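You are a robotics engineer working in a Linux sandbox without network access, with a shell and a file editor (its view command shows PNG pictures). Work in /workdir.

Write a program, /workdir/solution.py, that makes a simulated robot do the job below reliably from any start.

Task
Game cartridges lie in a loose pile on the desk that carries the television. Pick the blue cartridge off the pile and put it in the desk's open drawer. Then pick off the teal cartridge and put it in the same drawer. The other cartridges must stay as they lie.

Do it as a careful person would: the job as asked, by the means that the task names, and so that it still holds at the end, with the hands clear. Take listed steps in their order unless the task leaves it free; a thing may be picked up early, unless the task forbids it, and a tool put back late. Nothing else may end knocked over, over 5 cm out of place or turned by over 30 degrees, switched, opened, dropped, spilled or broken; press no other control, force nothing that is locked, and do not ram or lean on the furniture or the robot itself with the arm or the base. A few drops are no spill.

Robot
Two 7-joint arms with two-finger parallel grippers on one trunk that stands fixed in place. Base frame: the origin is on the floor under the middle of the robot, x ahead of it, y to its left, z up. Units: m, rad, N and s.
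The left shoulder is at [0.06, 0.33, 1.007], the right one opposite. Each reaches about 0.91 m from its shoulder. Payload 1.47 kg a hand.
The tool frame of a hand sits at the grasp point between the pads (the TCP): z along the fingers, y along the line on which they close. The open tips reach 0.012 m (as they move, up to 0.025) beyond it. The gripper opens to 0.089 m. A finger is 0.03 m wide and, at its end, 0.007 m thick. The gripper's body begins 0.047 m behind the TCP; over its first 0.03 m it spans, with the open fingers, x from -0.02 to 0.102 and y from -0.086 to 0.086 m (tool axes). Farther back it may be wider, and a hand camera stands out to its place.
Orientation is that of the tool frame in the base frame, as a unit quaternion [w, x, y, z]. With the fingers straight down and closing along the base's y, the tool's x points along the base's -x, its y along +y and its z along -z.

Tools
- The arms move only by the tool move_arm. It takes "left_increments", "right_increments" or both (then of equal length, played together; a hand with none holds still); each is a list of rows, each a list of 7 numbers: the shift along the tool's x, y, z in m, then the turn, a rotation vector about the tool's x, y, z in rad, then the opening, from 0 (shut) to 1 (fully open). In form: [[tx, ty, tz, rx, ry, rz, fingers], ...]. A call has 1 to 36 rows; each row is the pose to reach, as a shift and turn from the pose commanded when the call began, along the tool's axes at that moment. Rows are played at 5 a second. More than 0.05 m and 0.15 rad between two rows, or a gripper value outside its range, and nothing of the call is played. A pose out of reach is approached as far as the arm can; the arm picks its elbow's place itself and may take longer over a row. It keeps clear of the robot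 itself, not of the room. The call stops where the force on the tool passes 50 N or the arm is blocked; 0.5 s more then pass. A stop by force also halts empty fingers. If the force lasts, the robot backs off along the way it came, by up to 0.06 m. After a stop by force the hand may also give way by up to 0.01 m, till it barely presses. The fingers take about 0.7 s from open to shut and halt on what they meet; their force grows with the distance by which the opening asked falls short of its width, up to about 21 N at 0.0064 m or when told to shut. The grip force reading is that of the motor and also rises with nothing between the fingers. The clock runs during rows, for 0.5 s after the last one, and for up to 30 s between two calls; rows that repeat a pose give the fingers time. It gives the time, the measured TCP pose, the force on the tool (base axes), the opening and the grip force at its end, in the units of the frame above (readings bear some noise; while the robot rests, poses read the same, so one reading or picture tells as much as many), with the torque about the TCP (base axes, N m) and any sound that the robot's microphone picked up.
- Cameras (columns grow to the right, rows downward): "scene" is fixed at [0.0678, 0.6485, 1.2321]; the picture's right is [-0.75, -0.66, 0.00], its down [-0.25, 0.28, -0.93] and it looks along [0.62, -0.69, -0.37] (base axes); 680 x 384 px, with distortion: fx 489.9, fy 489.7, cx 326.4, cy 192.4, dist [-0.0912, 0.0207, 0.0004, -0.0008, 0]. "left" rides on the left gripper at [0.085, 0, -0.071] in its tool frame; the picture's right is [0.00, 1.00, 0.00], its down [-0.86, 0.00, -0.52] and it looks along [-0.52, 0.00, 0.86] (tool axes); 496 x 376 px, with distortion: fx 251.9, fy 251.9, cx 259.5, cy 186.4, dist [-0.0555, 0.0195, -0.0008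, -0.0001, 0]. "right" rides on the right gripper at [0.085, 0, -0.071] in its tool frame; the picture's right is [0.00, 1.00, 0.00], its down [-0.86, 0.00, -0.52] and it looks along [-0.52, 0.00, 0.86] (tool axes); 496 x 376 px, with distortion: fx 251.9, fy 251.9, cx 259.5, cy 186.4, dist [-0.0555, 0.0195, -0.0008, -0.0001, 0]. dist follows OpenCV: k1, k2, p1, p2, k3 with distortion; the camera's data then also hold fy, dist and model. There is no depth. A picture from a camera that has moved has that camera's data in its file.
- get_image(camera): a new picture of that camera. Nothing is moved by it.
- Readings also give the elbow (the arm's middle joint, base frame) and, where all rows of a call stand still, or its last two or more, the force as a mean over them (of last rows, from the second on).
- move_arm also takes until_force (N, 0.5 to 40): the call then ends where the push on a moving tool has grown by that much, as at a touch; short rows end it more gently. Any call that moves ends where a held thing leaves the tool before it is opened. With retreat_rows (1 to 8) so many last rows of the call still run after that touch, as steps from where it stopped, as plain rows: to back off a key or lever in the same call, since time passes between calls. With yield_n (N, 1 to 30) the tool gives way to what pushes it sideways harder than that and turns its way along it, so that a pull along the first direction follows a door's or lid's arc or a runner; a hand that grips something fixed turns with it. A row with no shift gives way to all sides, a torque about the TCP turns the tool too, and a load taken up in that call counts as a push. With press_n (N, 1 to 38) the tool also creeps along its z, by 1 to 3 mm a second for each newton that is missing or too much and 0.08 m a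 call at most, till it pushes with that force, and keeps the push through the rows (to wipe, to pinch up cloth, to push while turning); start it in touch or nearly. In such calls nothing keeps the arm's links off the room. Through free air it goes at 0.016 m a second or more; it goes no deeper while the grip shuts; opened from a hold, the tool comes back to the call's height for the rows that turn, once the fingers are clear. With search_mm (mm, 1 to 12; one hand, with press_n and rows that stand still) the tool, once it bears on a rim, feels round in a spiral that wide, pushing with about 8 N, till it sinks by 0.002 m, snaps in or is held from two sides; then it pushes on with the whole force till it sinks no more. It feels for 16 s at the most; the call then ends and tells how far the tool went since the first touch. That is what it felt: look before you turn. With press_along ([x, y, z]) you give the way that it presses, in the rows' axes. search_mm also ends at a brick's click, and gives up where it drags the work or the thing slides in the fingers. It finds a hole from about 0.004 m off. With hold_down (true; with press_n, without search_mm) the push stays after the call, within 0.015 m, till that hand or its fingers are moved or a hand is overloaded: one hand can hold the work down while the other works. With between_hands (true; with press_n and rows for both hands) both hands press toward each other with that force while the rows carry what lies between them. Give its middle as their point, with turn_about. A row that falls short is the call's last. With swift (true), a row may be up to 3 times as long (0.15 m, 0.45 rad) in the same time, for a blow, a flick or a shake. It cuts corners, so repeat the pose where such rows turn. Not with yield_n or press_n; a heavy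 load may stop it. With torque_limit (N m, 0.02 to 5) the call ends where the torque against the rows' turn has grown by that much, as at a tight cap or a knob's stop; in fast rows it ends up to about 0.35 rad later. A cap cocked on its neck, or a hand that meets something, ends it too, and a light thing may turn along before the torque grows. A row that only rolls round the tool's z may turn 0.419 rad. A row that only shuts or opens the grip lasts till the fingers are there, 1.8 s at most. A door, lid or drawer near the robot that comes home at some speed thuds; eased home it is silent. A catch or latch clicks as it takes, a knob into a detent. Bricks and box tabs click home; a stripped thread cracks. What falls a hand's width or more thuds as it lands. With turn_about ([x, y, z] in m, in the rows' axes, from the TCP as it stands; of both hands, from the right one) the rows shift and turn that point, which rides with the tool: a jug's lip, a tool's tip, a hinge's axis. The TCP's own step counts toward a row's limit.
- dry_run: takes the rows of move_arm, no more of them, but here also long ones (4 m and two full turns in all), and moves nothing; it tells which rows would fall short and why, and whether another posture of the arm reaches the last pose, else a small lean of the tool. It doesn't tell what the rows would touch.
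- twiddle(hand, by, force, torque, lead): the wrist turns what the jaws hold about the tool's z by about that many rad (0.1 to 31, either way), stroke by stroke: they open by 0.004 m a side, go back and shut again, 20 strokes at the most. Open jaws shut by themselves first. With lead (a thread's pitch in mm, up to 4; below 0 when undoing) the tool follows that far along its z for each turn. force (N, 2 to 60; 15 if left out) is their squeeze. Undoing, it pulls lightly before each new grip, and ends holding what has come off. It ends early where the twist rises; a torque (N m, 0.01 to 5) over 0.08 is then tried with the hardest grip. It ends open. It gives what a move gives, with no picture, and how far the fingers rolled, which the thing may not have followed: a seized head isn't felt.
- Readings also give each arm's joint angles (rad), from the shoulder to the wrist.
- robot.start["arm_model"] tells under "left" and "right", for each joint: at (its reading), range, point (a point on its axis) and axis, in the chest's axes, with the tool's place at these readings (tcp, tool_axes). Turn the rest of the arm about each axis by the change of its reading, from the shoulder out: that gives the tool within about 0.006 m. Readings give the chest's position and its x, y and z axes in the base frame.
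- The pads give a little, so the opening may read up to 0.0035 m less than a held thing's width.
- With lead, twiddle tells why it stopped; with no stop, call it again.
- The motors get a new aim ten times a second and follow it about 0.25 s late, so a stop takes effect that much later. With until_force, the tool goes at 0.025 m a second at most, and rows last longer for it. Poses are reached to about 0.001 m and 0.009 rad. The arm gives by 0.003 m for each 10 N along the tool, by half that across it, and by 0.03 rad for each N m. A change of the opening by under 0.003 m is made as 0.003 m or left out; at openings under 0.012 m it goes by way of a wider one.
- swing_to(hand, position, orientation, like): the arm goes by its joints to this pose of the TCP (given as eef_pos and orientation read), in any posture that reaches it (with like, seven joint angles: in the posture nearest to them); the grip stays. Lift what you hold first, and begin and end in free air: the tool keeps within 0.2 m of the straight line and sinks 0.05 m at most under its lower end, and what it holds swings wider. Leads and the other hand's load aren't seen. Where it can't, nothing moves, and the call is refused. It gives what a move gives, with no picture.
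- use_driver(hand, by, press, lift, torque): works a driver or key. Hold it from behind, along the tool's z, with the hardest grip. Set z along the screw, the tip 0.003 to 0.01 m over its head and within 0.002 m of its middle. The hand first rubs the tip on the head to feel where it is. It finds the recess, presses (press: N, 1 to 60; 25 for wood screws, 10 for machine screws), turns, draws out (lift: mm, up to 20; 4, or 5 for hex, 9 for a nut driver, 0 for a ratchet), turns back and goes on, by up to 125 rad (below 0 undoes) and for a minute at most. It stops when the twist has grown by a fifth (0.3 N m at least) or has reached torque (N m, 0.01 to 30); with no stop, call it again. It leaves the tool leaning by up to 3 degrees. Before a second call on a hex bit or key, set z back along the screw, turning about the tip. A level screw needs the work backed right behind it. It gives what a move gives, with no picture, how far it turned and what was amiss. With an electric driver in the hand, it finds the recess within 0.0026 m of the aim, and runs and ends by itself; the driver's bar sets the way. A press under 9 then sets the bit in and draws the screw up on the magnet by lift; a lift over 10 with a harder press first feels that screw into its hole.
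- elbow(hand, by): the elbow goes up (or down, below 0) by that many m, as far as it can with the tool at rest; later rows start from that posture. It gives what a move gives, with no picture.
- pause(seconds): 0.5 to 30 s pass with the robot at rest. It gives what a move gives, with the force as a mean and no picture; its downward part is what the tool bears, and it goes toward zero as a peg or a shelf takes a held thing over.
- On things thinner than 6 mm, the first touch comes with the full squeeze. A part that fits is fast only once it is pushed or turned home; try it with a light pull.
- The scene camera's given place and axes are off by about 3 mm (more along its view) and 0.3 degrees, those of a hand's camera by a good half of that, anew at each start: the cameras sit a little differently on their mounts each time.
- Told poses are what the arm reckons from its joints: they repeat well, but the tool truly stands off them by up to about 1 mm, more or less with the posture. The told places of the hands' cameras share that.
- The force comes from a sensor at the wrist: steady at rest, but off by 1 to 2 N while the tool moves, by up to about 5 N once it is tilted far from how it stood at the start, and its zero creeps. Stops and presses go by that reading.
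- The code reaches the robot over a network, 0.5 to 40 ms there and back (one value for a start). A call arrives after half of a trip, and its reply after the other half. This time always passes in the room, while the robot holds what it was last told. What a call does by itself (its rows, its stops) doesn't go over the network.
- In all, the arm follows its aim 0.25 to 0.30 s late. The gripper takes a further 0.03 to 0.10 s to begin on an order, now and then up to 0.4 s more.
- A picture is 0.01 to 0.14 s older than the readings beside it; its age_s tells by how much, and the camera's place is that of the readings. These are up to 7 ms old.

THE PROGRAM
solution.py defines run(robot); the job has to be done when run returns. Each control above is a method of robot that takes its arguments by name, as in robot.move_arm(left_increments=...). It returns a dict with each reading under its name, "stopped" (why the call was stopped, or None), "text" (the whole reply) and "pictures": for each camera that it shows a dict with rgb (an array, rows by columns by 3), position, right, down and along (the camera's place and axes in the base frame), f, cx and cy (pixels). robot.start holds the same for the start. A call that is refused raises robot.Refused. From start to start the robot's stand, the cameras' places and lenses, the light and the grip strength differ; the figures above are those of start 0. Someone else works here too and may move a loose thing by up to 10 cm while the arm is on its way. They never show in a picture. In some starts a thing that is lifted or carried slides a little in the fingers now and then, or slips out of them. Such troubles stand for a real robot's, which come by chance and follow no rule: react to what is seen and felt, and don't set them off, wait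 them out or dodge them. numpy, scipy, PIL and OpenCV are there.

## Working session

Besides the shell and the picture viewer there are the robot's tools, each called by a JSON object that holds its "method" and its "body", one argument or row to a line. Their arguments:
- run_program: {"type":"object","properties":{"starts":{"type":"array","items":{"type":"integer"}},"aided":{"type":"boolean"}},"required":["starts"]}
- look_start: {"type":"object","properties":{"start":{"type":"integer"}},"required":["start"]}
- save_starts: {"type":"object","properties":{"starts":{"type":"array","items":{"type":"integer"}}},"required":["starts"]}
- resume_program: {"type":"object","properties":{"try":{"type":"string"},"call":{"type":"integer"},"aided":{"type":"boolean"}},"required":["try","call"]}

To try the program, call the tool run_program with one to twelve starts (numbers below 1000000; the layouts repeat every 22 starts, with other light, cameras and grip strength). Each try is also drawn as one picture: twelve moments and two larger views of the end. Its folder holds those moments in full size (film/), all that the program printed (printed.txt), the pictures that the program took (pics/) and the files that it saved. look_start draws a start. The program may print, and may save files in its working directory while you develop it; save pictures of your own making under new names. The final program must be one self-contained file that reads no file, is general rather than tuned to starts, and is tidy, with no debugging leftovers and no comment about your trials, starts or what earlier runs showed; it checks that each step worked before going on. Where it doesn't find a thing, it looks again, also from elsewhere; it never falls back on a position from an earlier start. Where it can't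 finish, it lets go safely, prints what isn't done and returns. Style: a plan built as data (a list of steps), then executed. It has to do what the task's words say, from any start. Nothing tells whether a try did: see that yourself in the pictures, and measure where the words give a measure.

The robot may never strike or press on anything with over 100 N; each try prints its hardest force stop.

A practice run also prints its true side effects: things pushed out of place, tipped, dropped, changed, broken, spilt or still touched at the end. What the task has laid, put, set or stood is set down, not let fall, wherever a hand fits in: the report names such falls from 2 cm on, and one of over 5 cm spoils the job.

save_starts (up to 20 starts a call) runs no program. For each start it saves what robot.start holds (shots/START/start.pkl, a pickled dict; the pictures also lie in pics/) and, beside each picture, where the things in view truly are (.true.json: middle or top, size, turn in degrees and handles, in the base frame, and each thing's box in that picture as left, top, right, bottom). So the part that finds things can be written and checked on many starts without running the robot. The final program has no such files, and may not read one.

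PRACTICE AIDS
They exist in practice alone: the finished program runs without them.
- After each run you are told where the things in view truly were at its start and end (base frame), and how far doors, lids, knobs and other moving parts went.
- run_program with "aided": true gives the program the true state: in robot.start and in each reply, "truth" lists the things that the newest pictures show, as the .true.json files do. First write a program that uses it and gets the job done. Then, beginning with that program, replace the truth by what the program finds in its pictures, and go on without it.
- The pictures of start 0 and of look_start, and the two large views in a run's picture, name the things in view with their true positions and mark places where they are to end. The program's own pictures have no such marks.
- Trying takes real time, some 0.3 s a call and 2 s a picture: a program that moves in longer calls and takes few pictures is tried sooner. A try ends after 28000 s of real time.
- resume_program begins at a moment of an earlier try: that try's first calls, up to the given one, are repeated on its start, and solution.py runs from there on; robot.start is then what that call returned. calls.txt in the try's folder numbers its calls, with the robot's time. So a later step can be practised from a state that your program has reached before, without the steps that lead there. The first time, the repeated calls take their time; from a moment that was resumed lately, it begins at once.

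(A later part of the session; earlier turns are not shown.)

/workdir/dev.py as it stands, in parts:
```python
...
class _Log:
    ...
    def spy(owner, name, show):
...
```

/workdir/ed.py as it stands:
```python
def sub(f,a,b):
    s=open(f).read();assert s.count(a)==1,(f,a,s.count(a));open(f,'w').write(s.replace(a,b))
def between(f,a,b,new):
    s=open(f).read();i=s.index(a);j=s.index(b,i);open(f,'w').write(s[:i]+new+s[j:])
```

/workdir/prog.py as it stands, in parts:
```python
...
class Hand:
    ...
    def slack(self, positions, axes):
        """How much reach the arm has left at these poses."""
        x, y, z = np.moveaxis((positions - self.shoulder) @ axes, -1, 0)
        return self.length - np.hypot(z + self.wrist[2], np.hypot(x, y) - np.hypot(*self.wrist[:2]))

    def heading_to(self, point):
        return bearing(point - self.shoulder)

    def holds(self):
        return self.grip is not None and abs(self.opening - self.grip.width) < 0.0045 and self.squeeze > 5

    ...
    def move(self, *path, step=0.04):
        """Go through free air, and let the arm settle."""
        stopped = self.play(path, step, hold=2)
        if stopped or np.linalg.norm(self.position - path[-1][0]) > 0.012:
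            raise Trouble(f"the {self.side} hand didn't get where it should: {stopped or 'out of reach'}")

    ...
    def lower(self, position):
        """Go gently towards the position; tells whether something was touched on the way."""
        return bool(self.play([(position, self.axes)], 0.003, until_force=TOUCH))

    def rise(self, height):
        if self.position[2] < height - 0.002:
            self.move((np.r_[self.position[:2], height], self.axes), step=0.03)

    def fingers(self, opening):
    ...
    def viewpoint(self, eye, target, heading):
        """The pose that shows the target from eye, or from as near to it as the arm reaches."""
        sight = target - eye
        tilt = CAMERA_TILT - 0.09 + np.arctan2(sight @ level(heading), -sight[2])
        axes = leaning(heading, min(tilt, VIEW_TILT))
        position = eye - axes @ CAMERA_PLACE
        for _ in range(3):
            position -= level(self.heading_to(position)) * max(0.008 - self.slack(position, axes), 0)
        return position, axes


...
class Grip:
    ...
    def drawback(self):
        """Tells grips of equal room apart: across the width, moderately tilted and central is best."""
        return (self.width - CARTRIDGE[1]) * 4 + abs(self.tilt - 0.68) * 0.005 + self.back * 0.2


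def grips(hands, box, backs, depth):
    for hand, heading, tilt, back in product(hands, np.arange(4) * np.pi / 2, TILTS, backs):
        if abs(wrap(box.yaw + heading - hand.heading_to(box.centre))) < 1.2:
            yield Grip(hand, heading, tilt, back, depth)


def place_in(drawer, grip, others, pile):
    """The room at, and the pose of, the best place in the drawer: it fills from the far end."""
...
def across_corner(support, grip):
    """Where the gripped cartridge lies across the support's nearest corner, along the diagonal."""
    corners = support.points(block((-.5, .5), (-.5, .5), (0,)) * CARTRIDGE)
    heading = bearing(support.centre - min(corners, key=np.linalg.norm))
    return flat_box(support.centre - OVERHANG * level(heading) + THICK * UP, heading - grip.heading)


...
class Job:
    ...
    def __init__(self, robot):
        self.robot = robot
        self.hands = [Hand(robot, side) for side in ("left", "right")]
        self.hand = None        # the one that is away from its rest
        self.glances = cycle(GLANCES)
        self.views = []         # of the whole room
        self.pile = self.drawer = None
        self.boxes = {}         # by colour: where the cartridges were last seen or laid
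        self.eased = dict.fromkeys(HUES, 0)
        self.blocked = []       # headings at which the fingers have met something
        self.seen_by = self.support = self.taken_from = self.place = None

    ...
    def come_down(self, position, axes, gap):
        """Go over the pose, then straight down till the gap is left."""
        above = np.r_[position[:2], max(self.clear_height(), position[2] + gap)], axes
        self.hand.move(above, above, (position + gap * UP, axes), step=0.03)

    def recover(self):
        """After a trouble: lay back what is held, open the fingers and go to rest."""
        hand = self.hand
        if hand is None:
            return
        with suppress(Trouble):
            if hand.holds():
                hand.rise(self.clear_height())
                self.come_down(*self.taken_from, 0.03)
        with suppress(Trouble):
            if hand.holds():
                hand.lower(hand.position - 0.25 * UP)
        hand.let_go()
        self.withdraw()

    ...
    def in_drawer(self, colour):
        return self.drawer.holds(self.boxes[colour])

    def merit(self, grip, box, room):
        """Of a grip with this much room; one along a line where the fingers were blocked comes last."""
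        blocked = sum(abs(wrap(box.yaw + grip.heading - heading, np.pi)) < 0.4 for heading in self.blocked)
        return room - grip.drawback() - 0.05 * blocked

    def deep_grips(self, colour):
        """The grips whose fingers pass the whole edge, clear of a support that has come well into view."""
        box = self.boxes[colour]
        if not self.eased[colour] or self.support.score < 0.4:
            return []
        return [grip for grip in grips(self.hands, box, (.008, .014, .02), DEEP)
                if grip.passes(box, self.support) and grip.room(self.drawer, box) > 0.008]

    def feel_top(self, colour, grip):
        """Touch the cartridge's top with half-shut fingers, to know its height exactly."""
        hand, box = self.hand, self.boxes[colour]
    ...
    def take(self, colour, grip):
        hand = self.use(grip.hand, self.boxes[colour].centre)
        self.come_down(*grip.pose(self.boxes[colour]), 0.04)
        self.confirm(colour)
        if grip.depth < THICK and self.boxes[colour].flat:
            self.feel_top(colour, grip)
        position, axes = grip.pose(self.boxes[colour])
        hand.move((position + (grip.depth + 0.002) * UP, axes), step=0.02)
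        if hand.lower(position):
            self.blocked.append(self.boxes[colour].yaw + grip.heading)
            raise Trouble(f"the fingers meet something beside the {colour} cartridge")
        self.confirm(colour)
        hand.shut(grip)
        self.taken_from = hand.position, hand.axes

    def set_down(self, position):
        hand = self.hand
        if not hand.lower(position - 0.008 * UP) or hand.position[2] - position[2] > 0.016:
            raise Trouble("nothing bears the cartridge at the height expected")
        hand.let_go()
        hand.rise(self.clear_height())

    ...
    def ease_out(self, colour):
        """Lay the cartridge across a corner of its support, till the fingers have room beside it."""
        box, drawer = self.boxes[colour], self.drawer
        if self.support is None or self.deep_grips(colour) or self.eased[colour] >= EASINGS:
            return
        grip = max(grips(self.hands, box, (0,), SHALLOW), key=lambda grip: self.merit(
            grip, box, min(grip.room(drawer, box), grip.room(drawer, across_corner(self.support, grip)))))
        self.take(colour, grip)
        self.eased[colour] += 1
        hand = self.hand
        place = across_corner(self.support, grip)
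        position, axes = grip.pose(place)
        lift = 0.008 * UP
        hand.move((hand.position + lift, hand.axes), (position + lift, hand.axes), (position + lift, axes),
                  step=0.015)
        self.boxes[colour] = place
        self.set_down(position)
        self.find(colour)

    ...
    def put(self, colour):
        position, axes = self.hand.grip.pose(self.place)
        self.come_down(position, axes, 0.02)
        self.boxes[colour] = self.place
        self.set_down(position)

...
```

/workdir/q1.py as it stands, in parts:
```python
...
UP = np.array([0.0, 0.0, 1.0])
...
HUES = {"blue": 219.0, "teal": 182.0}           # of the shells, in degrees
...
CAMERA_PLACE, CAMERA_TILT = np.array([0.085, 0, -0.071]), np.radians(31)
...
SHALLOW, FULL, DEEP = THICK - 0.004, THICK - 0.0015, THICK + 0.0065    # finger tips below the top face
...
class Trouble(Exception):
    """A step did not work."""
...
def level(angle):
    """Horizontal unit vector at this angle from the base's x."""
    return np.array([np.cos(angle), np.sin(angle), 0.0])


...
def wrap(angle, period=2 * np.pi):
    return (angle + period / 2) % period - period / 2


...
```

```bash
cd /workdir && cat q1.py q2.py
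```

```text
"""Put the blue, then the teal game cartridge from the pile into the desk's open drawer.

The hands lean away from their shoulders to reach, with their cameras on the upper side; each move
goes to the hand that has the most room for it. A cartridge that lies flush on another offers the
fingers only a few millimetres, so it is first laid across a corner of the one below, where they
can pass its whole edge, and only then carried.
"""
from collections import Counter
from contextlib import suppress
from copy import copy
from dataclasses import dataclass, replace
from itertools import combinations, cycle, islice, product

import cv2
import numpy as np
from scipy.optimize import least_squares
from scipy.spatial.transform import Rotation

UP = np.array([0.0, 0.0, 1.0])
CARTRIDGE = np.array([0.075, 0.070, 0.012])     # length, width, thickness
THICK = CARTRIDGE[2]
LABEL, LABEL_MIDDLE = np.array([0.050, 0.056, 0.012]), np.array([0.005, 0, 0])
HUES = {"blue": 219.0, "teal": 182.0}           # of the shells, in degrees
SIDE_WALL, FRONT_WALL, DESK_BAND = 0.013, 0.038, 0.017    # wood within the edges that show
USUAL_DEPTH = 0.08                              # of a drawer

OPEN = 0.0887               # the fingers' widest opening
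CAMERA_PLACE, CAMERA_TILT = np.array([0.085, 0, -0.071]), np.radians(31)
POSTURE = [0.3, 0.7, 0.0, 1.4, 0.0, 0.7, -0.7]  # joint angles of either arm: forward, elbow up
TILTS = np.radians(np.arange(32, 53, 4))        # of the fingers from straight down, to grip
VIEW_TILT = np.radians(42)                      # at most, to look: more would stretch the wrist straight
GLANCES = np.radians([(0, 0), (25, 0), (-25, 0), (0, 25)])    # of a resting hand: aside and downwards
SHALLOW, FULL, DEEP = THICK - 0.004, THICK - 0.0015, THICK + 0.0065    # finger tips below the top face
OVERHANG = 0.028            # of a cartridge's middle from its support's, towards the corner
ENOUGH = 0.016              # room to spare beyond which a pose gets no better
TOUCH = 2.5                 # N
EASINGS, TRIES = 4, 8       # at most, for one cartridge


class Trouble(Exception):
    """A step did not work."""


# ---------------------------------------------------------------- geometry

def level(angle):
    """Horizontal unit vector at this angle from the base's x."""
    return np.array([np.cos(angle), np.sin(angle), 0.0])


def bearing(vector):
    return float(np.arctan2(vector[1], vector[0]))


def wrap(angle, period=2 * np.pi):
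    return (angle + period / 2) % period - period / 2


def turned(vector):
    return Rotation.from_rotvec(vector).as_matrix()


def ramp(value, low, high):
    return np.clip((value - low) / (high - low), 0, 1)


def block(xs, ys, zs):
    return np.array(list(product(xs, ys, zs)), float)


def leaning(heading, tilt):
    """Tool axes with the fingers tilted from straight down towards the heading, camera on top."""
    x = np.cos(tilt) * level(heading) + np.sin(tilt) * UP
    z = np.sin(tilt) * level(heading) - np.cos(tilt) * UP
    return np.stack([x, np.cross(z, x), z], 1)


def tip_reach(opening):
    """How far the finger tips stand beyond the TCP: they swing out as they shut."""
    return np.sqrt(0.055 ** 2 - (opening / 2 - 0.0089) ** 2) - 0.0300


@dataclass
class Box:
    """A cartridge's pose; the columns of axes run along its length, width and thickness."""
    centre: np.ndarray
    axes: np.ndarray
    score: float = 0.0
    labelled: bool = True       # whether its label counts in a fit, or only its outline

    def points(self, local):
        return self.centre + local @ self.axes.T

    def corners(self):
        return self.points(block((-.5, .5), (-.5, .5), (-.5, .5)) * CARTRIDGE)

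    def moved(self, change):
        return replace(self, centre=self.centre + change[:3], axes=turned(change[3:6]) @ self.axes)

    def distance(self, points):
        beyond = np.abs((points - self.centre) @ self.axes) - CARTRIDGE / 2
        return np.linalg.norm(np.maximum(beyond, 0), axis=-1)

    @property
    def yaw(self):
        return bearing(self.axes[:, 0])

    @property
    def slope(self):
        return float(np.arccos(min(1.0, abs(self.axes[2, 2]))))

    @property
    def flat(self):
        return self.slope < 0.01


def flat_box(centre, yaw):
    return Box(np.array(centre, float), turned(yaw * UP))


def outline(size, inset, count):
    """Points round the top face of a block of this size, so far inside its edge."""
    a, b = size[:2] / 2 - inset
    t = np.linspace(-1, 1, count, endpoint=False)
    one = np.ones(count)
    x, y = np.r_[a * t, a * one, -a * t, -a * one], np.r_[-b * one, b * t, b * one, -b * t]
    return np.c_[x, y, np.full(4 * count, size[2] / 2)]


# ---------------------------------------------------------------- pictures

class View:
    """A white-balanced picture with its camera, and which of its pixels are free to use."""

    def __init__(self, picture):
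        self.position = np.array(picture["position"], float)
        self.axes = np.array([picture[k] for k in ("right", "down", "along")], float)
        self.focal = np.array([picture["f"], picture.get("fy", picture["f"])], float)
        self.middle = np.array([picture["cx"], picture["cy"]], float)
        self.dist = np.array(picture.get("dist", np.zeros(5)), float)
        rgb = cv2.GaussianBlur(np.asarray(picture["rgb"], np.float32) / 255, (0, 0), 0.7) + 0.01
        high, low = rgb.max(2), rgb.min(2)
        grey = (high > 0.3) & (high < 0.97) & (low > 0.78 * high)
        if grey.mean() > 0.04:
            white = np.median(rgb[grey], 0)
            rgb = rgb * (white.mean() / white)
        self.rgb = rgb
        self.hue, self.saturation, self.value = cv2.split(cv2.cvtColor(rgb, cv2.COLOR_RGB2HSV))
        self.free = np.ones(rgb.shape[:2], np.float32)

    def project(self, points):
        local = (points - self.position) @ self.axes.T
        depth = np.maximum(local[..., 2], 1e-3)
        x, y = np.clip(local[..., 0] / depth, -3, 3), np.clip(local[..., 1] / depth, -3, 3)
        k1, k2, p1, p2, k3 = self.dist
        r = x * x + y * y
        gain = 1 + r * (k1 + r * (k2 + r * k3))
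        bent = np.stack([x * gain + 2 * p1 * x * y + p2 * (r + 2 * x * x),
                         y * gain + p1 * (r + 2 * y * y) + 2 * p2 * x * y], -1)
        return bent * self.focal + self.middle

    def ray(self, pixel):
        bent = ((np.asarray(pixel, float) - self.middle) / self.focal).reshape(1, 1, 2)
        ray = np.r_[cv2.undistortPoints(bent, np.eye(3), self.dist).ravel(), 1] @ self.axes
        return ray / np.linalg.norm(ray)

    def pixel_size(self, point):
        return float((point - self.position) @ self.axes[2]) / self.focal[0]

    def silhouette(self, points, grow=0):
        mask = np.zeros(self.free.shape, np.uint8)
        hull = cv2.convexHull(np.round(self.project(points)).astype(np.int32))
        cv2.fillConvexPoly(mask, hull, 1)
        return cv2.dilate(mask, np.ones((2 * grow + 1,) * 2, np.uint8)) > 0

    def hide_fingers(self, tcp, axes, opening):
        for side in (-1, 1):
            inner = side * opening / 2
            finger = block((-.016, .016), (inner, inner + side * .012), (-.02, tip_reach(opening)))
            link = block((-.016, .016), (inner - side * .008, inner + side * .04), (-.055, -.014))
            for part in (finger, link):
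                self.free[self.silhouette(tcp + part @ axes.T, 4)] = 0
        self.free[-10:] = 0

    def without(self, box):
        """The same view with this cartridge left out."""
        view = copy(self)
        view.free = self.free * ~self.silhouette(box.corners(), 2)
        return view

    def coloured(self, hue, pale=False):
        """How much each pixel has this hue, from 0 to 1."""
        near = ramp(np.abs(wrap(self.hue - hue, 360)), 24, 12)
        strong = ramp(self.saturation, .12, .26) if pale else ramp(self.saturation, .2, .42)
        return (near * strong * ramp(self.value, .08, .16)).astype(np.float32)


def sample(image, pixels):
    """The image at these (column, row) places; zero outside it."""
    grid = pixels.reshape(-1, pixels.shape[-2], 2).astype(np.float32)
    values = cv2.remap(image, grid, None, cv2.INTER_LINEAR, borderValue=0)
    return values.reshape(pixels.shape[:-1] + image.shape[2:])


# ---------------------------------------------------------------- finding cartridges

def colour_layers(views, hue, pale=False):
    return [(view, view.coloured(hue, pale)) for view in views]


def shell_scores(layers, centres, axes, labelled):
    """For many poses: has the frame round the label the shell's colour, and what borders on it not?"""
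    if labelled:
        face = [(LABEL_MIDDLE + outline(LABEL, inset, 8), weight) for inset, weight in ((-.0036, 1), (.0032, -.4))]
    else:
        face = [(outline(CARTRIDGE, 0.0032, 8), 1)]
    beyond = outline(CARTRIDGE, -0.0032, 8)
    flank = outline(CARTRIDGE, 0, 8) - THICK / 2 * UP
    total = 0
    for view, colour in layers:
        eye = np.einsum("nij,ni->nj", axes, view.position - centres)[:, None, :2]
        facing = ((np.minimum(np.abs(beyond[:, :2]), np.abs(eye)) > CARTRIDGE[:2] / 2)
                  & (beyond[:, :2] * eye > 0)).any(2)
        outside = beyond - THICK * facing[..., None] * UP
        for local, weight in face + [(flank, 0.5 * facing), (outside, -0.6 if labelled else -1)]:
            pixels = view.project(centres[:, None] + local @ axes.transpose(0, 2, 1))
            total = total + (weight * (sample(colour, pixels) - 0.3) * sample(view.free, pixels)).mean(1)
    return total / len(layers)


def search_box(layers, seed, spread, count=1500, rounds=7):
    """Best pose near the seed; spread bounds the shift (3) and the turn (3)."""
    rng = np.random.default_rng(0)
    spread = np.array(spread, float)
    changes = rng.uniform(-1, 1, (3 * count, 6)) * spread
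    changes[0] = 0
    step = np.minimum(spread / 4, [.003, .003, .004, .08, .08, .08])
    for _ in range(rounds):
        scores = shell_scores(layers, seed.centre + changes[:, :3], turned(changes[:, 3:]) @ seed.axes,
                              seed.labelled)
        best = changes[np.argsort(-scores)[:30]]
        changes = best[rng.integers(0, 30, count)] + rng.normal(size=(count, 6)) * step
        changes[:30] = best
        step = step * 0.7
    return replace(seed.moved(best[0]), score=float(scores.max()))


def edge_points(view, box, reach):
    """Where the picture shows the edges of box and label: points on the box, their pixels and normals."""
    along = np.linspace(-0.46, 0.46, 16)
    eye = (view.position - box.centre) @ box.axes
    local, tangent = [], []
    for axis, side in product((0, 1), (-1, 1)):
        edge = np.full((len(along), 3), 0.5)
        edge[:, axis], edge[:, 1 - axis] = side / 2, along
        shows_flank = side * eye[axis] > CARTRIDGE[axis] / 2
        lines = [edge * CARTRIDGE - shows_flank * THICK * UP] + [edge * LABEL + LABEL_MIDDLE] * box.labelled
        local += lines
        tangent += [np.tile(np.eye(3)[1 - axis] * 1e-3, (len(along), 1))] * len(lines)
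    local, tangent = np.vstack(local), np.vstack(tangent)
    pixels = view.project(box.points(local))
    normal = (view.project(box.points(local + tangent)) - pixels) @ [[0, 1], [-1, 0]]
    normal /= np.linalg.norm(normal, axis=1)[:, None] + 1e-9
    steps = np.arange(-reach - 1, reach + 1.01, 0.25)
    line = pixels[:, None] + steps[:, None] * normal[:, None]
    profile = sample(view.rgb, line)
    profile = profile - 0.6 * profile.mean(2, keepdims=True)
    change = np.linalg.norm(profile[:, 8:] - profile[:, :-8], axis=2)
    peak = change.argmax(1)
    seen = sample(view.free, line).min(1) > 0.99
    found = seen & (change.max(1) > 0.025) & (peak > 0) & (peak < change.shape[1] - 1)
    targets = pixels + steps[4 + peak][:, None] * normal
    return local[found], targets[found], normal[found], int(seen.sum())


def snap_to_edges(views, box, free):
    """Refine the free ones of the pose's six numbers; the score is the share of edge that fits."""
    units = np.diag([.001, .001, .001, .025, .025, .025])[free]

    def misfit(values):
        moved = box.moved(values @ units)
        return np.concatenate([((view.project(moved.points(local)) - targets) * normal).sum(1)
                               for view, (local, targets, normal, _) in zip(views, edges)])

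    for reach in (4, 3, 2.5):
        edges = [edge_points(view, box, reach) for view in views]
        if sum(len(edge[0]) for edge in edges) < 12:
            return replace(box, score=0.0)
        fit = least_squares(lambda values: np.r_[misfit(values), 0.2 * values], np.zeros(len(free)),
                            loss="cauchy", f_scale=0.6)
        fitting = np.abs(misfit(fit.x)) < 1.0
        box = box.moved(fit.x @ units)
    return replace(box, score=float(fitting.sum() / sum(edge[3] for edge in edges)))


def quarter_turns(layers, box, spread):
    """The four ways that the box may lie round its label, each fitted anew."""
    middle = LABEL_MIDDLE * box.labelled
    for quarter in np.arange(4) * np.pi / 2:
        axes = box.axes @ turned(quarter * UP)
        yield search_box(layers, replace(box, centre=box.points(middle) - axes @ middle, axes=axes), spread, 200, 5)


def spot_cartridge(views, hue):
    """The rough pose of what has a cartridge's shape and this hue in two of the views, or None."""
    blobs = []
    for layer in colour_layers(views, hue):
        view, colour = layer
        mask = cv2.morphologyEx(np.uint8(colour * view.free > 0.5), cv2.MORPH_CLOSE, np.ones((3, 3)))
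        contours = cv2.findContours(mask, cv2.RETR_EXTERNAL, cv2.CHAIN_APPROX_SIMPLE)[0]
        blobs.append([(layer, view.ray(middle), 2 * radius)
                      for middle, radius in map(cv2.minEnclosingCircle, contours) if radius > 6])
    boxes = []
    for first, second in combinations(blobs, 2):
        for pair in product(first, second):
            layers, rays, sizes = zip(*pair)
            eyes = [layer[0].position for layer in layers]
            across = [np.eye(3) - np.outer(ray, ray) for ray in rays]
            point = np.linalg.lstsq(sum(across), sum(a @ eye for a, eye in zip(across, eyes)), rcond=None)[0]
            sizes = [layer[0].pixel_size(point) * size for layer, size in zip(layers, sizes)]
            meet = np.linalg.norm(across[0] @ (point - eyes[0])) < 0.015
            if meet and 0.05 < min(sizes) and max(sizes) < 0.14 and np.linalg.norm(point[:2]) < 1.2:
                boxes.append(search_box(layers, flat_box(point, 0), [.02, .02, .025, 0, 0, np.pi / 2], 700, 5))
    return max((box for box in boxes if box.score > 0.42), key=lambda box: box.score, default=None)


def measure_cartridge(views, hue, rough, labelled=True):
    """The exact pose from near views, face up or else face down; None if no such cartridge lies there."""
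    layers = colour_layers(views, hue)
    start = replace(flat_box(rough.centre, rough.yaw), labelled=labelled)
    flat = search_box(layers, start, [.02, .02, .015, 0, 0, np.pi / 4])
    askew = search_box(layers, flat, [.008, .008, .008, .5, .5, .15], rounds=9)
    fits = []
    for box, free in ((flat, [0, 1, 2, 5]), (askew, [0, 1, 2, 3, 4, 5])):
        ways = [(way.score, snap_to_edges(views, way, free))
                for way in quarter_turns(layers, box, [.004, .004, .008, 0, 0, .04])]
        fits.append(max(ways, key=lambda way: way[0] + way[1].score))
    (_, flat), (_, askew) = fits
    shell, best = fits[askew.slope > 0.09 and askew.score > flat.score + 0.04]
    if shell > 0.68 and best.score > 0.5:
        return best
    return measure_cartridge(views, hue, rough, False) if labelled else None


def follow_cartridge(view, hue, box):
    """The pose in one close view, at the same height and slope; None if the cartridge isn't there."""
    rough = search_box(colour_layers([view], hue), box, [.012, .012, 0, 0, 0, .1], 300, 6)
    fit = snap_to_edges([view], rough, [0, 1, 5])
    return fit if rough.score > 0.62 and np.linalg.norm(fit.centre - box.centre) < 0.012 else None


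def measure_support(views, box):
    """The cartridge, of any hue, that the box lies on. It scores 0 if it is only supposed."""
    views = [view.without(box) for view in views]
    beneath = Box(box.centre - THICK * UP, box.axes, labelled=False)
    fits = [(0.0, beneath)]
    for hue in range(0, 360, 20):
        rough = search_box(colour_layers(views, hue, pale=True), beneath, [.035, .035, 0, 0, 0, np.pi / 2], 700)
        for quarter in (0, np.pi / 2) if rough.score > 0.16 else ():
            fit = snap_to_edges(views, replace(rough, axes=rough.axes @ turned(quarter * UP)), [0, 1, 5])
            if fit.distance(beneath.centre) < 0.001:
                fits.append((rough.score + fit.score, replace(fit, score=rough.score)))
    return max(fits, key=lambda fit: fit[0])[1]


# ---------------------------------------------------------------- finding the drawer

@dataclass
class Drawer:
    """The open part of the drawer. Its axes run across it, towards the desk and up."""
    middle: np.ndarray
    axes: np.ndarray
    half: np.ndarray        # of the free opening, across and towards the desk
    rim: float              # heights of the side walls, the front, the desk's top and the floor
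    front: float
    top: float
    floor: float

    def local(self, points):
        return (points - self.middle) @ self.axes

    def holds(self, box):
        across, inward, height = self.local(box.centre)
        return abs(across) < self.half[0] and inward > -self.half[1] and self.floor - .02 < height < self.rim

    def room(self, points):
        """How far each set of points stays from the walls and the desk, on its way down as well."""
        across, inward, height = np.moveaxis(self.local(points), -1, 0)
        sides = ((self.half[0] - np.abs(across), self.rim), (self.half[1] + inward, self.front),
                 (self.half[1] - inward, self.top))
        return np.min([np.hypot(np.maximum(gap, 0), np.maximum(height - top, 0)) for gap, top in sides],
                      (0, -1))


def pale_wood(view):
    return ramp(view.hue, 28, 35) * ramp(view.hue, 62, 52) * ramp(view.saturation, .12, .2)


def grey(view):
    return ramp(view.saturation, .28, .18) * ramp(view.value, .1, .2)


def beyond_drawer(view):
    return 1 - np.maximum(pale_wood(view), grey(view) * ramp(view.value, .45, .6))


def level_edge(layers, middle, angle, reach, heights):
    """The level edge, facing this way from the middle, where the layers' mask begins.

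    Gives its contrast, its distance from the middle and its height.
    """
    distances = np.arange(0.03, 0.32, 0.002)
    points = (middle * [1, 1, 0] + heights[:, None, None, None] * UP + distances[:, None, None] * level(angle)
              + np.linspace(-reach, reach, 12)[:, None] * level(angle + np.pi / 2))
    contrast = 0
    for view, mask in layers:
        pixels = view.project(points)
        value, seen = sample(mask, pixels), sample(view.free, pixels)
        rise = value[:, 4:] + value[:, 3:-1] - value[:, 1:-3] - value[:, :-4]
        contrast = contrast + (rise * seen[:, 4:] * seen[:, :-4]).mean(2) / (2 * len(layers))
    row, column = np.unravel_index(contrast.argmax(), contrast.shape)
    return contrast[row, column], distances[column + 2], heights[row]


def desk_edge(views, middle, angles, heights):
    """Which way from the drawer's middle the desk's top begins: the angle, and that edge."""
    layers = [(view, grey(view)) for view in views]
    edges = [(angle, level_edge(layers, middle, angle, 0.16, heights)) for angle in angles]
    return max(edges, key=lambda edge: edge[1][0])


def spot_drawer(views, pile):
    """The rough middle of the widest patch of pale wood below the pile, and the way to the desk."""
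    steps = np.arange(-0.6, 0.6, 0.005)
    points = pile + block(steps, steps, (-0.07,)).reshape(len(steps), len(steps), 3)
    wood, seen = 0, 0
    for view in views:
        pixels = view.project(points)
        wood = wood + sample(np.maximum(pale_wood(view), 0.4 * grey(view)) * view.free, pixels)
        seen = seen + sample(view.free, pixels)
    patch = cv2.GaussianBlur(wood / np.maximum(seen, 2), (0, 0), 2) > 0.65
    depth = cv2.distanceTransform(patch.astype(np.uint8), cv2.DIST_L2, 5) * 0.005
    if depth.max() < 0.045:
        raise Trouble("no open drawer is in view")
    middle = points[depth > 0.7 * depth.max()].mean(0)
    angles = bearing(pile - middle) + np.radians(np.arange(-75, 76, 3))
    return middle, desk_edge(views, middle, angles, pile[2] + np.arange(-.06, 0, .008))[0]


def measure_drawer(views, middle, angle):
    """The drawer from views above it; its floor is only a guess until it has been felt."""
    heights = middle[2] + np.arange(-.06, .07, .003)
    angle, desk = desk_edge(views, middle, angle + np.radians(np.arange(-6, 6.1, .5)), heights)
    layers = [(view, beyond_drawer(view)) for view in views]
    front = level_edge(layers, middle, angle + np.pi, 0.1, heights)
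    ends = np.array([-front[1] + FRONT_WALL, desk[1] - DESK_BAND])
    middle = (middle + ends.mean() * level(angle)) * [1, 1, 0]
    right, left = (level_edge(layers, middle, angle + way, 0.08, heights) for way in (-np.pi / 2, np.pi / 2))
    if min(edge[0] for edge in (desk, front, right, left)) < 0.3 or abs(right[2] - left[2]) > 0.025:
        raise Trouble("the drawer's rim doesn't show clearly")
    axes = turned((angle - np.pi / 2) * UP)
    half = np.array([(right[1] + left[1]) / 2 - SIDE_WALL, np.ptp(ends) / 2])
    rim = (right[2] + left[2]) / 2
    return Drawer(middle + axes[:, 0] * (right[1] - left[1]) / 2, axes, half, rim, front[2], desk[2],
                  rim - USUAL_DEPTH)
```

```bash
cd /workdir && cat dev.py hook1.py ed.py summ.py; ls runs | tail -20
```

```text
# ======== development wrapper
import pickle, time, traceback
_run = run
class _Log:
    def __init__(s, r):
        s.r = r; s.start = r.start; s.Refused = r.Refused; s.log = []; s.st = dict(r.start); s.f = open('log.txt', 'w', buffering=1); s.tag = ''; s.cpu = time.process_time()
    def say(s, *a): print(*a, file=s.f)
    def __getattr__(s, name):
        def call(**k):
            cpu = time.process_time() - s.cpu
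            o = getattr(s.r, name)(**k); s.cpu = time.process_time()
            who = [f.name for f in traceback.extract_stack()[:-1] if f.name not in ('run', 'execute', 'play', 'move', '<listcomp>', 'w', 'look')]
            who = who[max(i for i, n in enumerate(who) if n in _STEPS):] if any(n in _STEPS for n in who) else who[-2:]
            if name == 'get_image':
                s.log.append(dict(tag='/'.join(who), step=s.tag, cam=k['camera'], pic=o['pictures'][k['camera']], truth=o.get('truth'), st={a: b for a, b in s.st.items() if a not in ('pictures', 'truth')}))
                s.say('  pic', len(s.log) - 1, k['camera'], '/'.join(who), 'cpu %.1f' % cpu)
            else:
                s.st.update(o); h = k.get('hand') or ('left' if 'left_increments' in k else 'right')
                s.say('  %s %s t%.1f' % (h[0], '/'.join(who), o['time_s']), o[h + '_eef_pos'], 'op', o[h + '_opening'], o[h + '_grasp_force'], 'F', o[h + '_wrist_force'], 'q', np.round(o[h + '_joint angles'], 1).tolist(), 'cpu %.1f' % cpu, (o['stopped'] or '')[:70])
            T = [(t['centre'], t['yaw'], t['tilt']) for t in o.get('truth') or [] if t['name'] == 'game cartridge']
            if T and T != getattr(s, 'T', 0): s.T = T; s.say('    TRUE', T)
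            return o
        return call
_STEPS = [st.action for st in make_plan()] + ['recover']
def _b(b): return None if b is None else '%s yaw%.1f sl%.1f sc%.2f' % (np.round(b.centre, 4).tolist(), np.degrees(wrap(b.yaw, np.pi)), np.degrees(b.slope), b.score)
def run(robot):
    L = _Log(robot); g = globals()
    def spy(owner, name, show):
        f = owner[name] if isinstance(owner, dict) else getattr(owner, name)
        def w(*a, **k):
            if name in _STEPS: L.tag = name + str(a[1:]); L.say('STEP', name, a[1:])
            try: r = f(*a, **k)
            except Trouble as e:
                L.say('TROUBLE', name, e); raise
            if show: L.say('  >', name, show(r, a))
            return r
        owner.__setitem__(name, w) if isinstance(owner, dict) else setattr(owner, name, w)
    for n in ('spot_cartridge', 'measure_cartridge', 'measure_support', 'follow_cartridge'): spy(g, n, lambda r, a: _b(r))
    spy(g, 'measure_drawer', lambda d, a: (np.round(d.middle, 3), np.round(d.half, 3), round(np.degrees(bearing(d.axes[:, 1])), 1), np.round([d.rim, d.front, d.top], 3)))
    spy(Job, 'take', lambda r, a: (a[2].hand.side, np.round(np.degrees([a[2].heading, a[2].tilt])), a[2].back, a[2].depth, _b(a[0].boxes[a[1]]), _b(a[0].place)))
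    for n in set(_STEPS): spy(Job, n, None)
    if 'HOOK' in g: HOOK(L)
    try: _run(L)
    finally: pickle.dump(L.log, open('log.pkl', 'wb'))


_K={(0.4184, 0.1972, 1.0579): 29, (0.4216, 0.1913, 1.0864): 30, (0.3698, 0.129, 1.1038): 31, (0.4048, 0.2249, 1.0366): 32, (0.3579, 0.1574, 1.1215): 33, (0.366, 0.1396, 1.0932): 34, (0.4268, 0.1791, 1.0424): 35, (0.4343, 0.1593, 1.0565): 36, (0.3609, 0.1535, 1.1106): 37, (0.4144, 0.2071, 1.089): 38, (0.4269, 0.1782, 1.0798): 39}
def HOOK(L):
    s=_K[tuple(L.start['left_eef_pos'])]
    sc={29:('move','blue',(.03,-.09,-.024),30),30:('move','blue',(-.05,-.08,-.024),-40),31:('move','blue',(.057,.043,0),10),32:('move','teal',(.06,-.08,-.012),-25),
        33:('drop','blue'),34:('refuse','teal'),35:('move','blue',(.03,-.05,-.012),20),36:('nodrawer',3),37:('move','blue',(.057,.043,0),10),38:('nodrawer',1),39:('move','blue',(.02,-.03,0),-10)}[s]
    L.say('SCENARIO',sc);done=[]
    if sc[0]=='move':
        f=Job.ease_out
        def ease(job,colour):
            if colour==sc[1] and not done:
                done.append(1);box,sup=job.boxes[colour],job.support;h=job.hands[1]
                grip=min((g for g in grips([h],box,(0,),SHALLOW)),key=lambda g:g.drawback())
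                job.take(colour,grip);place=flat_box(job.boxes[colour].centre+sc[2],box.yaw+np.radians(sc[3]));p,a=grip.pose(place)
                z=h.position[2]+.012
                h.move((np.r_[h.position[:2],z],h.axes),(np.r_[p[:2],z],a),step=.02);h.lower(p-.008*UP);h.let_go();job.withdraw()
                job.boxes[colour],job.support=box,sup;L.say('MOVED')
            f(job,colour)
        Job.ease_out=ease
    if sc[0]=='drop':
        f=Job.put
        def put(job,colour):
            if colour==sc[1] and not done:
                done.append(1);h=job.hand;p,a=h.grip.pose(job.place);h.move((np.r_[(p[:2]*.65+h.position[:2]*.35),h.position[2]],h.axes));h.asked=OPEN
            f(job,colour)
        Job.put=put
    if sc[0]=='refuse':
        f=Job.set_down
        def sd(job,position):
            if position[2]<.75 and 'teal' in job.boxes and not done:
                done.append(1);raise Trouble('injected')
            f(job,position)
        Job.set_down=sd
    if sc[0]=='nodrawer':
        f=Job.find_drawer
        def fd(job):
            if len(done)<sc[1]:
                done.append(1)
                try:L.say('SPOT',spot_drawer(job.views,job.pile))
                except Trouble as e:L.say('SPOT',e)
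                raise Trouble('injected')
            f(job)
        Job.find_drawer=fd
def sub(f,a,b):
    s=open(f).read();assert s.count(a)==1,(f,a,s.count(a));open(f,'w').write(s.replace(a,b))
def between(f,a,b,new):
    s=open(f).read();i=s.index(a);j=s.index(b,i);open(f,'w').write(s[:i]+new+s[j:])
import sys,re,glob,numpy as np
for run in sorted(r for p in sys.argv[1:] for r in glob.glob('runs/'+p)):
    L=open(run+'/log.txt').read().splitlines();takes=[];F=0;T=[];falls=[];q=[]
    last=None
    for i,l in enumerate(L):
        m=re.match(r"  > take \('(\w)\w+', array\(\[ *(\S+), *(\S+)\]\), (\S+), (?:np.float64\()?([\d.]+)",l)
        if m:takes.append('%s/h%s/t%s/b%d/d%d'%(m[1],m[2][:-1],m[3][:-1],float(m[4])*1000,float(m[5])*1000))
        m=re.search(r' F (\[.*?\]) q (\[.*?\])',l)
        if m:F=max(F,np.linalg.norm(eval(m[1])));q.append(eval(m[2]))
        if 'TRUE' in l:T.append(eval(l.split('TRUE')[1]));last=T[-1]
        if 'put/set_down/let_go' in l:falls.append([round(c[2]*1000)-684 for c,y,t in last if c[2]<.75][-1])
    others={}
    for t in T:
        for c,y,tl in t:
            if abs(c[2]-.806)<.003 or (abs(c[2]-.818)<.003 and c[1]>-.018 and abs(y+45)<3 and np.hypot(c[0]-T[0][0][0][0]-.057,c[1]-T[0][0][0][1]-.043)<.02):
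                k=min(others,key=lambda k:np.linalg.norm(np.subtract(k,c)),default=None)
                if k is None or np.linalg.norm(np.subtract(k,c))>.011:others[tuple(c)]=0
                else:others[k]=max(others[k],round(1000*np.linalg.norm(np.subtract(k,c))))
    q=np.array(q)
    print(run[5:],' '.join(takes),'| F%.1f'%F,'fall',falls,'others',list(others.values()),'q6min',q[:,5].min())
012_start20
012_start21
012_start22
012_start23
012_start24
012_start25
012_start26
012_start27
012_start28
013_start29
013_start30
013_start31
013_start32
013_start33
013_start34
013_start35
014_start36
014_start37
014_start38
014_start39
```

```bash
cd /workdir && cat runs/014_start37/printed.txt | tail -20; grep -n -E "TROUBLE|STEP|take" runs/014_start37/log.txt | cut -c1-220 | sed -n 1,200p | tail -70
```

```text
Could not ease the blue cartridge out: the blue cartridge isn't where it was.
Could not pick the blue cartridge off the pile: the fingers meet something beside the blue cartridge.
Could not ease the blue cartridge out: the left hand didn't get where it should: out of reach.
Could not pick the blue cartridge off the pile: the fingers meet something beside the blue cartridge.
Could not ease the blue cartridge out: the left hand didn't get where it should: out of reach.
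Could not find the blue cartridge: the left hand didn't get where it should: out of reach.
Could not ease the blue cartridge out: the left hand didn't get where it should: out of reach.
Could not pick the blue cartridge off the pile: the fingers meet something beside the blue cartridge.
Not done: find the blue cartridge; ease the blue cartridge out; pick the blue cartridge off the pile; put the blue cartridge in the drawer; see that the blue cartridge lies in the drawer; find the teal cartridge; ease the teal cartridge out; pick the teal cartridge off the pile; put the teal cartridge in the drawer; see that the teal cartridge lies in the drawer; see that the blue cartridge is still there; take the hands clear.
192:TROUBLE take the left hand didn't get where it should: out of reach
193:TROUBLE ease_out the left hand didn't get where it should: out of reach
194:STEP recover ()
196:STEP withdraw ()
198:TROUBLE withdraw the left hand didn't get where it should: out of reach
199:TROUBLE recover the left hand didn't get where it should: out of reach
200:STEP find ('blue',)
201:STEP withdraw ()
215:STEP ease_out ('blue',)
216:STEP pick ('blue',)
217:STEP withdraw ()
221:  l pick/take/use/swing t207.9 [0.7263, 0.0181, 0.9778] op 0.0888 0.2 F [0.6, 0.4, 0.4] q [0.8, 0.6, -0.4, 1.5, 0.4, 0.5, -0.2] cpu 0.0 
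223:  l pick/take/come_down t210.2 [0.7801, -0.0096, 0.882] op 0.0888 0.0 F [1.0, 0.2, -0.9] q [0.9, 1.0, -0.7, 1.2, 0.3, 0.5, 0.5] cpu 0.0 
224:  pic 31 left pick/take/confirm cpu 0.0
226:  l pick/take t211.7 [0.7817, -0.0131, 0.8621] op 0.0888 0.0 F [1.1, -0.5, -0.5] q [0.9, 1.1, -0.7, 1.2, 0.3, 0.5, 0.5] cpu 0.1 
227:  l pick/take/lower t213.9 [0.7819, -0.0143, 0.8442] op 0.0888 0.1 F [0.8, 0.2, 0.5] q [0.9, 1.1, -0.7, 1.2, 0.3, 0.4, 0.5] cpu 0.0 stopped in row 7 (left hand): the force on the tool changed by as much
229:TROUBLE take the fingers meet something beside the blue cartridge
230:TROUBLE pick the fingers meet something beside the blue cartridge
231:STEP recover ()
233:STEP withdraw ()
237:STEP find ('blue',)
238:STEP withdraw ()
249:STEP ease_out ('blue',)
250:STEP withdraw ()
254:  l ease_out/take/use/swing t239.6 [0.7264, 0.0204, 0.9787] op 0.0888 0.0 F [0.4, 0.4, -0.2] q [0.8, 0.6, -0.4, 1.5, 0.4, 0.5, -0.2] cpu 0.0 
256:  l ease_out/take/come_down t242.4 [0.785, -0.0041, 0.8994] op 0.0888 0.1 F [-1.1, 1.0, -0.5] q [0.2, 1.3, 0.3, 0.4, 0.6, 1.2, -1.4] cpu 0.0 
257:  pic 35 left ease_out/take/confirm cpu 0.0
259:  l ease_out/take/feel_top/fingers t245.2 [0.7846, -0.0063, 0.9009] op 0.0439 0.0 F [-0.9, 0.9, -0.3] q [0.2, 1.3, 0.3, 0.4, 0.6, 1.2, -1.4] cpu 0.1 
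260:  l ease_out/take/feel_top t246.1 [0.7842, -0.0055, 0.8973] op 0.0439 0.1 F [-0.6, 1.7, 0.0] q [0.2, 1.3, 0.3, 0.4, 0.6, 1.2, -1.4] cpu 0.0 
261:TROUBLE take the left hand didn't get where it should: out of reach
262:TROUBLE ease_out the left hand didn't get where it should: out of reach
263:STEP recover ()
265:STEP withdraw ()
267:TROUBLE withdraw the left hand didn't get where it should: out of reach
268:TROUBLE recover the left hand didn't get where it should: out of reach
269:STEP find ('blue',)
270:STEP withdraw ()
272:TROUBLE withdraw the left hand didn't get where it should: out of reach
273:TROUBLE find the left hand didn't get where it should: out of reach
274:STEP recover ()
276:STEP withdraw ()
280:STEP find ('blue',)
281:STEP withdraw ()
292:STEP ease_out ('blue',)
293:STEP withdraw ()
297:  l ease_out/take/use/swing t273.6 [0.7271, 0.0191, 0.9803] op 0.0888 0.1 F [0.0, 0.5, -0.5] q [0.8, 0.6, -0.4, 1.5, 0.4, 0.5, -0.2] cpu 0.0 
299:  l ease_out/take/come_down t276.4 [0.7839, -0.0043, 0.8987] op 0.0888 0.0 F [-0.9, 0.9, -0.2] q [0.2, 1.4, 0.3, 0.4, 0.6, 1.2, -1.4] cpu 0.0 
300:  pic 39 left ease_out/take/confirm cpu 0.0
302:  l ease_out/take/feel_top/fingers t279.2 [0.7838, -0.004, 0.8982] op 0.0449 0.0 F [-1.0, 0.9, 0.0] q [0.2, 1.4, 0.3, 0.4, 0.6, 1.2, -1.4] cpu 0.1 
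303:  l ease_out/take/feel_top t279.9 [0.7836, -0.0039, 0.8957] op 0.0449 0.1 F [-1.0, 1.1, 0.1] q [0.2, 1.4, 0.3, 0.4, 0.6, 1.2, -1.4] cpu 0.0 
304:TROUBLE take the left hand didn't get where it should: out of reach
305:TROUBLE ease_out the left hand didn't get where it should: out of reach
306:STEP recover ()
308:STEP withdraw ()
310:TROUBLE withdraw the left hand didn't get where it should: out of reach
311:TROUBLE recover the left hand didn't get where it should: out of reach
312:STEP find ('blue',)
313:STEP withdraw ()
327:STEP ease_out ('blue',)
328:STEP pick ('blue',)
329:STEP withdraw ()
333:  l pick/take/use/swing t306.7 [0.726, 0.018, 0.9776] op 0.0888 0.1 F [0.1, 0.1, -0.7] q [0.8, 0.6, -0.4, 1.5, 0.4, 0.5, -0.2] cpu 0.0 
335:  l pick/take/come_down t309.1 [0.7806, -0.0101, 0.8818] op 0.0888 0.2 F [0.8, 0.1, -0.7] q [0.9, 1.0, -0.7, 1.2, 0.3, 0.5, 0.5] cpu 0.0 
336:  pic 43 left pick/take/confirm cpu 0.0
338:  l pick/take t310.5 [0.7816, -0.0139, 0.8623] op 0.0888 0.2 F [1.0, 0.0, -0.7] q [0.9, 1.1, -0.7, 1.2, 0.3, 0.4, 0.5] cpu 0.1 
339:  l pick/take/lower t313.1 [0.7815, -0.0137, 0.8437] op 0.0888 0.1 F [0.9, -0.3, 0.3] q [0.9, 1.1, -0.7, 1.2, 0.3, 0.4, 0.5] cpu 0.0 stopped in row 8 (left hand): the force on the tool changed by as much
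340:TROUBLE take the fingers meet something beside the blue cartridge
341:TROUBLE pick the fingers meet something beside the blue cartridge
342:STEP recover ()
344:STEP withdraw ()
```

```bash
cd /workdir && cat > e41.py <<'EOF'
from ed import *
sub('q1.py','''EASINGS, TRIES = 4, 8       # at most, for one cartridge
''','''SAG = 0.035                 # by which a cartridge that slides in the fingers may come to hang lower
EASINGS, BLOCKINGS, TRIES = 4, 2, 8     # at most, for one cartridge
''')
sub('q3.py','''    def holds(self):
''','''    def within_reach(self, position, axes, spare):
        """The pose, drawn back towards the shoulder till so much reach is left."""
        for _ in range(3):
            position = position - level(self.heading_to(position)) * max(spare - self.slack(position, axes), 0)
        return position, axes

    def holds(self):
''')
sub('q3.py','''            self.move((np.r_[self.position[:2], height], self.axes), step=0.03)
''','''            self.move(self.within_reach(np.r_[self.position[:2], height], self.axes, 0), step=0.03)
''')
sub('q3.py','''        position = eye - axes @ CAMERA_PLACE
        for _ in range(3):
            position -= level(self.heading_to(position)) * max(0.008 - self.slack(position, axes), 0)
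        return position, axes
''','''        return self.within_reach(eye - axes @ CAMERA_PLACE, axes, 0.008)
''')
sub('q4.py','''        self.blocked = []       # headings at which the fingers have met something
''','''        self.blocked = {colour: [] for colour in HUES}      # headings at which the fingers have met something
''')
sub('q4.py','self.come_down(*self.taken_from, 0.03)','self.come_down(*self.taken_from, SAG)')
between('q4.py','    def merit(self, grip, box, room):','    def deep_grips','''    def choose(self, colour, options):
        """The best of these (room, place, grip); a line along which the fingers were blocked comes last."""
        box, choices = self.boxes[colour], []
        for room, place, grip in options:
            room = min(room, grip.room(self.drawer, box))
            blocked = sum(abs(wrap(box.yaw + grip.heading - line, np.pi)) < 0.4 for line in self.blocked[colour])
            if room > 0.005:
                choices.append((room - grip.drawback() - 0.05 * blocked, place, grip))
        if not choices:
            raise Trouble(f"neither hand has room to move the {colour} cartridge")
        return max(choices, key=lambda choice: choice[0])[1:]

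    def may_ease(self, colour):
        return self.eased[colour] < EASINGS and len(self.blocked[colour]) < BLOCKINGS

''')
sub('q4.py','''        if not self.eased[colour] or self.support.score < 0.4:
''','''        if not self.eased[colour] or self.support.score < 0.4 or len(self.blocked[colour]) >= BLOCKINGS:
''')
sub('q4.py','self.blocked.append(self','self.blocked[colour].append(self')
sub('q4.py','''        if not hand.lower(position - 0.008 * UP) or hand.position[2] - position[2] > 0.016:
''','''        if not hand.lower(position - 0.008 * UP):
''')
between('q4.py','''        box, drawer = self.boxes[colour], self.drawer
        if self.support is None or self.deep''','''        self.take(colour, grip)
        self.eased''','''        if self.support is None or self.deep_grips(colour) or not self.may_ease(colour):
            return
        options = [(across_corner(self.support, grip), grip)
                   for grip in grips(self.hands, self.boxes[colour], (0,), SHALLOW)]
        _, grip = self.choose(colour, [(grip.room(self.drawer, place), place, grip) for place, grip in options])
''')
between('q4.py','''        box, drawer = self.boxes[colour], self.drawer
        options = self.deep''','''        self.take(colour, grip)
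        hand = self.hand
        inward''','''        box = self.boxes[colour]
        options = self.deep_grips(colour) if self.support else list(grips(self.hands, box, (0,), FULL))
        if not options and self.may_ease(colour):
            raise Trouble(f"the fingers have no room beside the {colour} cartridge")
        stowed = [self.boxes[other] for other in self.boxes if self.in_drawer(other)]
        self.place, grip = self.choose(colour, [(*place_in(self.drawer, grip, stowed, self.pile), grip)
                                                for grip in options or grips(self.hands, box, (0,), SHALLOW)])
''')
sub('q4.py','self.come_down(position, axes, 0.02)','self.come_down(position, axes, SAG)')
sub('dev.py',"    for n in set(_STEPS): spy(Job, n, None)","    spy(Job, 'choose', lambda r, a: sorted([(round(min(o[0], o[2].grip_room if 0 else o[2].room(a[0].drawer, a[0].boxes[a[1]])) * 1000), o[2].hand.side[0]) for o in a[2]], reverse=True)[:5])\n    for n in set(_STEPS): spy(Job, n, None)")
EOF
python3 e41.py && sh build.sh hook1.py && awk 'length>118' prog.py
```

```text
(no output)
```

{"method": "run_program", "body": {
  "starts": [31,34,36,37],
  "aided": true
}}

```text
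start 31: the program ran to its end; ended at 247 s after 153 calls; force stops 0; side effects: none; picture: runs/015_start31/film.png
truly, at the start (base frame, m): game cartridge middle [0.772, -0.055, 0.83], turned -45.0 degrees; near maple desk drawer compartment top [0.734, 0.156, 0.678], turned -132.0 degrees; game cartridge middle [0.768, -0.06, 0.818], turned -45.0 degrees; game cartridge middle [0.829, -0.012, 0.818], turned -45.0 degrees
truly, at the end (base frame, m): game cartridge middle [0.806, 0.274, 0.684], turned -43.0 degrees; near maple desk drawer compartment top [0.734, 0.156, 0.678], turned -132.0 degrees; game cartridge middle [0.741, 0.202, 0.684], turned -45.0 degrees; game cartridge middle [0.836, -0.007, 0.818], turned -43.0 degrees
truly, parts that move: near maple desk drawer slides from 0 (shut) to 280 (open) mm: 280 at the start, 280 to 280 on the way, 280 at the end; television source button slides from 0 (shut) to 3 (open) mm: -0 at the start, -0 to -0 on the way, -0 at the end; television power button slides from 0 (shut) to 3 (open) mm: -0 at the start, -0 to -0 on the way, -0 at the end
Could not ease the blue cartridge out: the cartridge is no longer between the fingers.
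Both cartridges lie in the drawer.

start 34: the program ran to its end; ended at 316 s after 185 calls; force stops 0; side effects: none; picture: runs/015_start34/film.png
truly, at the start (base frame, m): game cartridge middle [0.772, -0.055, 0.83], turned -45.0 degrees; near maple desk drawer compartment top [0.733, 0.157, 0.678], turned -132.0 degrees; game cartridge middle [0.768, -0.059, 0.818], turned -45.0 degrees; game cartridge middle [0.829, -0.012, 0.818], turned -45.0 degrees
truly, at the end (base frame, m): game cartridge middle [0.799, 0.272, 0.684], turned -44.0 degrees; near maple desk drawer compartment top [0.733, 0.157, 0.678], turned -132.0 degrees; game cartridge middle [0.738, 0.203, 0.684], turned -43.0 degrees; game cartridge middle [0.829, -0.012, 0.818], turned -45.0 degrees
truly, parts that move: near maple desk drawer slides from 0 (shut) to 280 (open) mm: 280 at the start, 280 to 280 on the way, 280 at the end; television source button slides from 0 (shut) to 3 (open) mm: -0 at the start, -0 to -0 on the way, -0 at the end; television power button slides from 0 (shut) to 3 (open) mm: -0 at the start, -0 to -0 on the way, -0 at the end
Could not ease the teal cartridge out: the cartridge is no longer between the fingers.
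Could not pick the teal cartridge off the pile: the cartridge is no longer between the fingers.
Could not put the teal cartridge in the drawer: injected.
Both cartridges lie in the drawer.

start 36: the program ran to its end; ended at 223 s after 140 calls; force stops 0; side effects: none; picture: runs/015_start36/film.png
truly, at the start (base frame, m): game cartridge middle [0.772, -0.055, 0.83], turned -45.0 degrees; near maple desk drawer compartment top [0.734, 0.156, 0.678], turned -132.0 degrees; game cartridge middle [0.768, -0.06, 0.818], turned -45.0 degrees; game cartridge middle [0.829, -0.012, 0.818], turned -45.0 degrees
truly, at the end (base frame, m): game cartridge middle [0.799, 0.268, 0.684], turned -44.0 degrees; near maple desk drawer compartment top [0.734, 0.156, 0.678], turned -132.0 degrees; game cartridge middle [0.691, 0.191, 0.684], turned -13.0 degrees; game cartridge middle [0.829, -0.012, 0.818], turned -45.0 degrees
truly, parts that move: near maple desk drawer slides from 0 (shut) to 280 (open) mm: 280 at the start, 280 to 280 on the way, 280 at the end; television power button slides from 0 (shut) to 3 (open) mm: -0 at the start, -0 to -0 on the way, -0 at the end
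Could not find the open drawer: injected.
Could not find the open drawer: injected.
Could not find the open drawer: injected.
Both cartridges lie in the drawer.

start 37: the program ran to its end; ended at 336 s after 199 calls; force stops 0; side effects: none; picture: runs/015_start37/film.png
truly, at the start (base frame, m): game cartridge middle [0.772, -0.055, 0.83], turned -45.0 degrees; near maple desk drawer compartment top [0.733, 0.157, 0.678], turned -132.0 degrees; game cartridge middle [0.768, -0.059, 0.818], turned -45.0 degrees; game cartridge middle [0.829, -0.012, 0.818], turned -45.0 degrees; game cartridge middle [0.769, -0.072, 0.806], turned -45.0 degrees
truly, at the end (base frame, m): game cartridge middle [0.8, 0.267, 0.684], turned -44.0 degrees; near maple desk drawer compartment top [0.733, 0.157, 0.678], turned -132.0 degrees; game cartridge middle [0.714, 0.199, 0.684], turned -22.0 degrees; game cartridge middle [0.829, -0.012, 0.818], turned -45.0 degrees
truly, parts that move: near maple desk drawer slides from 0 (shut) to 280 (open) mm: 280 at the start, 280 to 280 on the way, 280 at the end; television source button slides from 0 (shut) to 3 (open) mm: -0 at the start, -0 to -0 on the way, -0 at the end; television power button slides from 0 (shut) to 3 (open) mm: -0 at the start, -0 to -0 on the way, -0 at the end
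Could not ease the blue cartridge out: the blue cartridge isn't where it was.
Could not pick the blue cartridge off the pile: the fingers meet something beside the blue cartridge.
Could not pick the blue cartridge off the pile: the fingers meet something beside the blue cartridge.
Both cartridges lie in the drawer.
```

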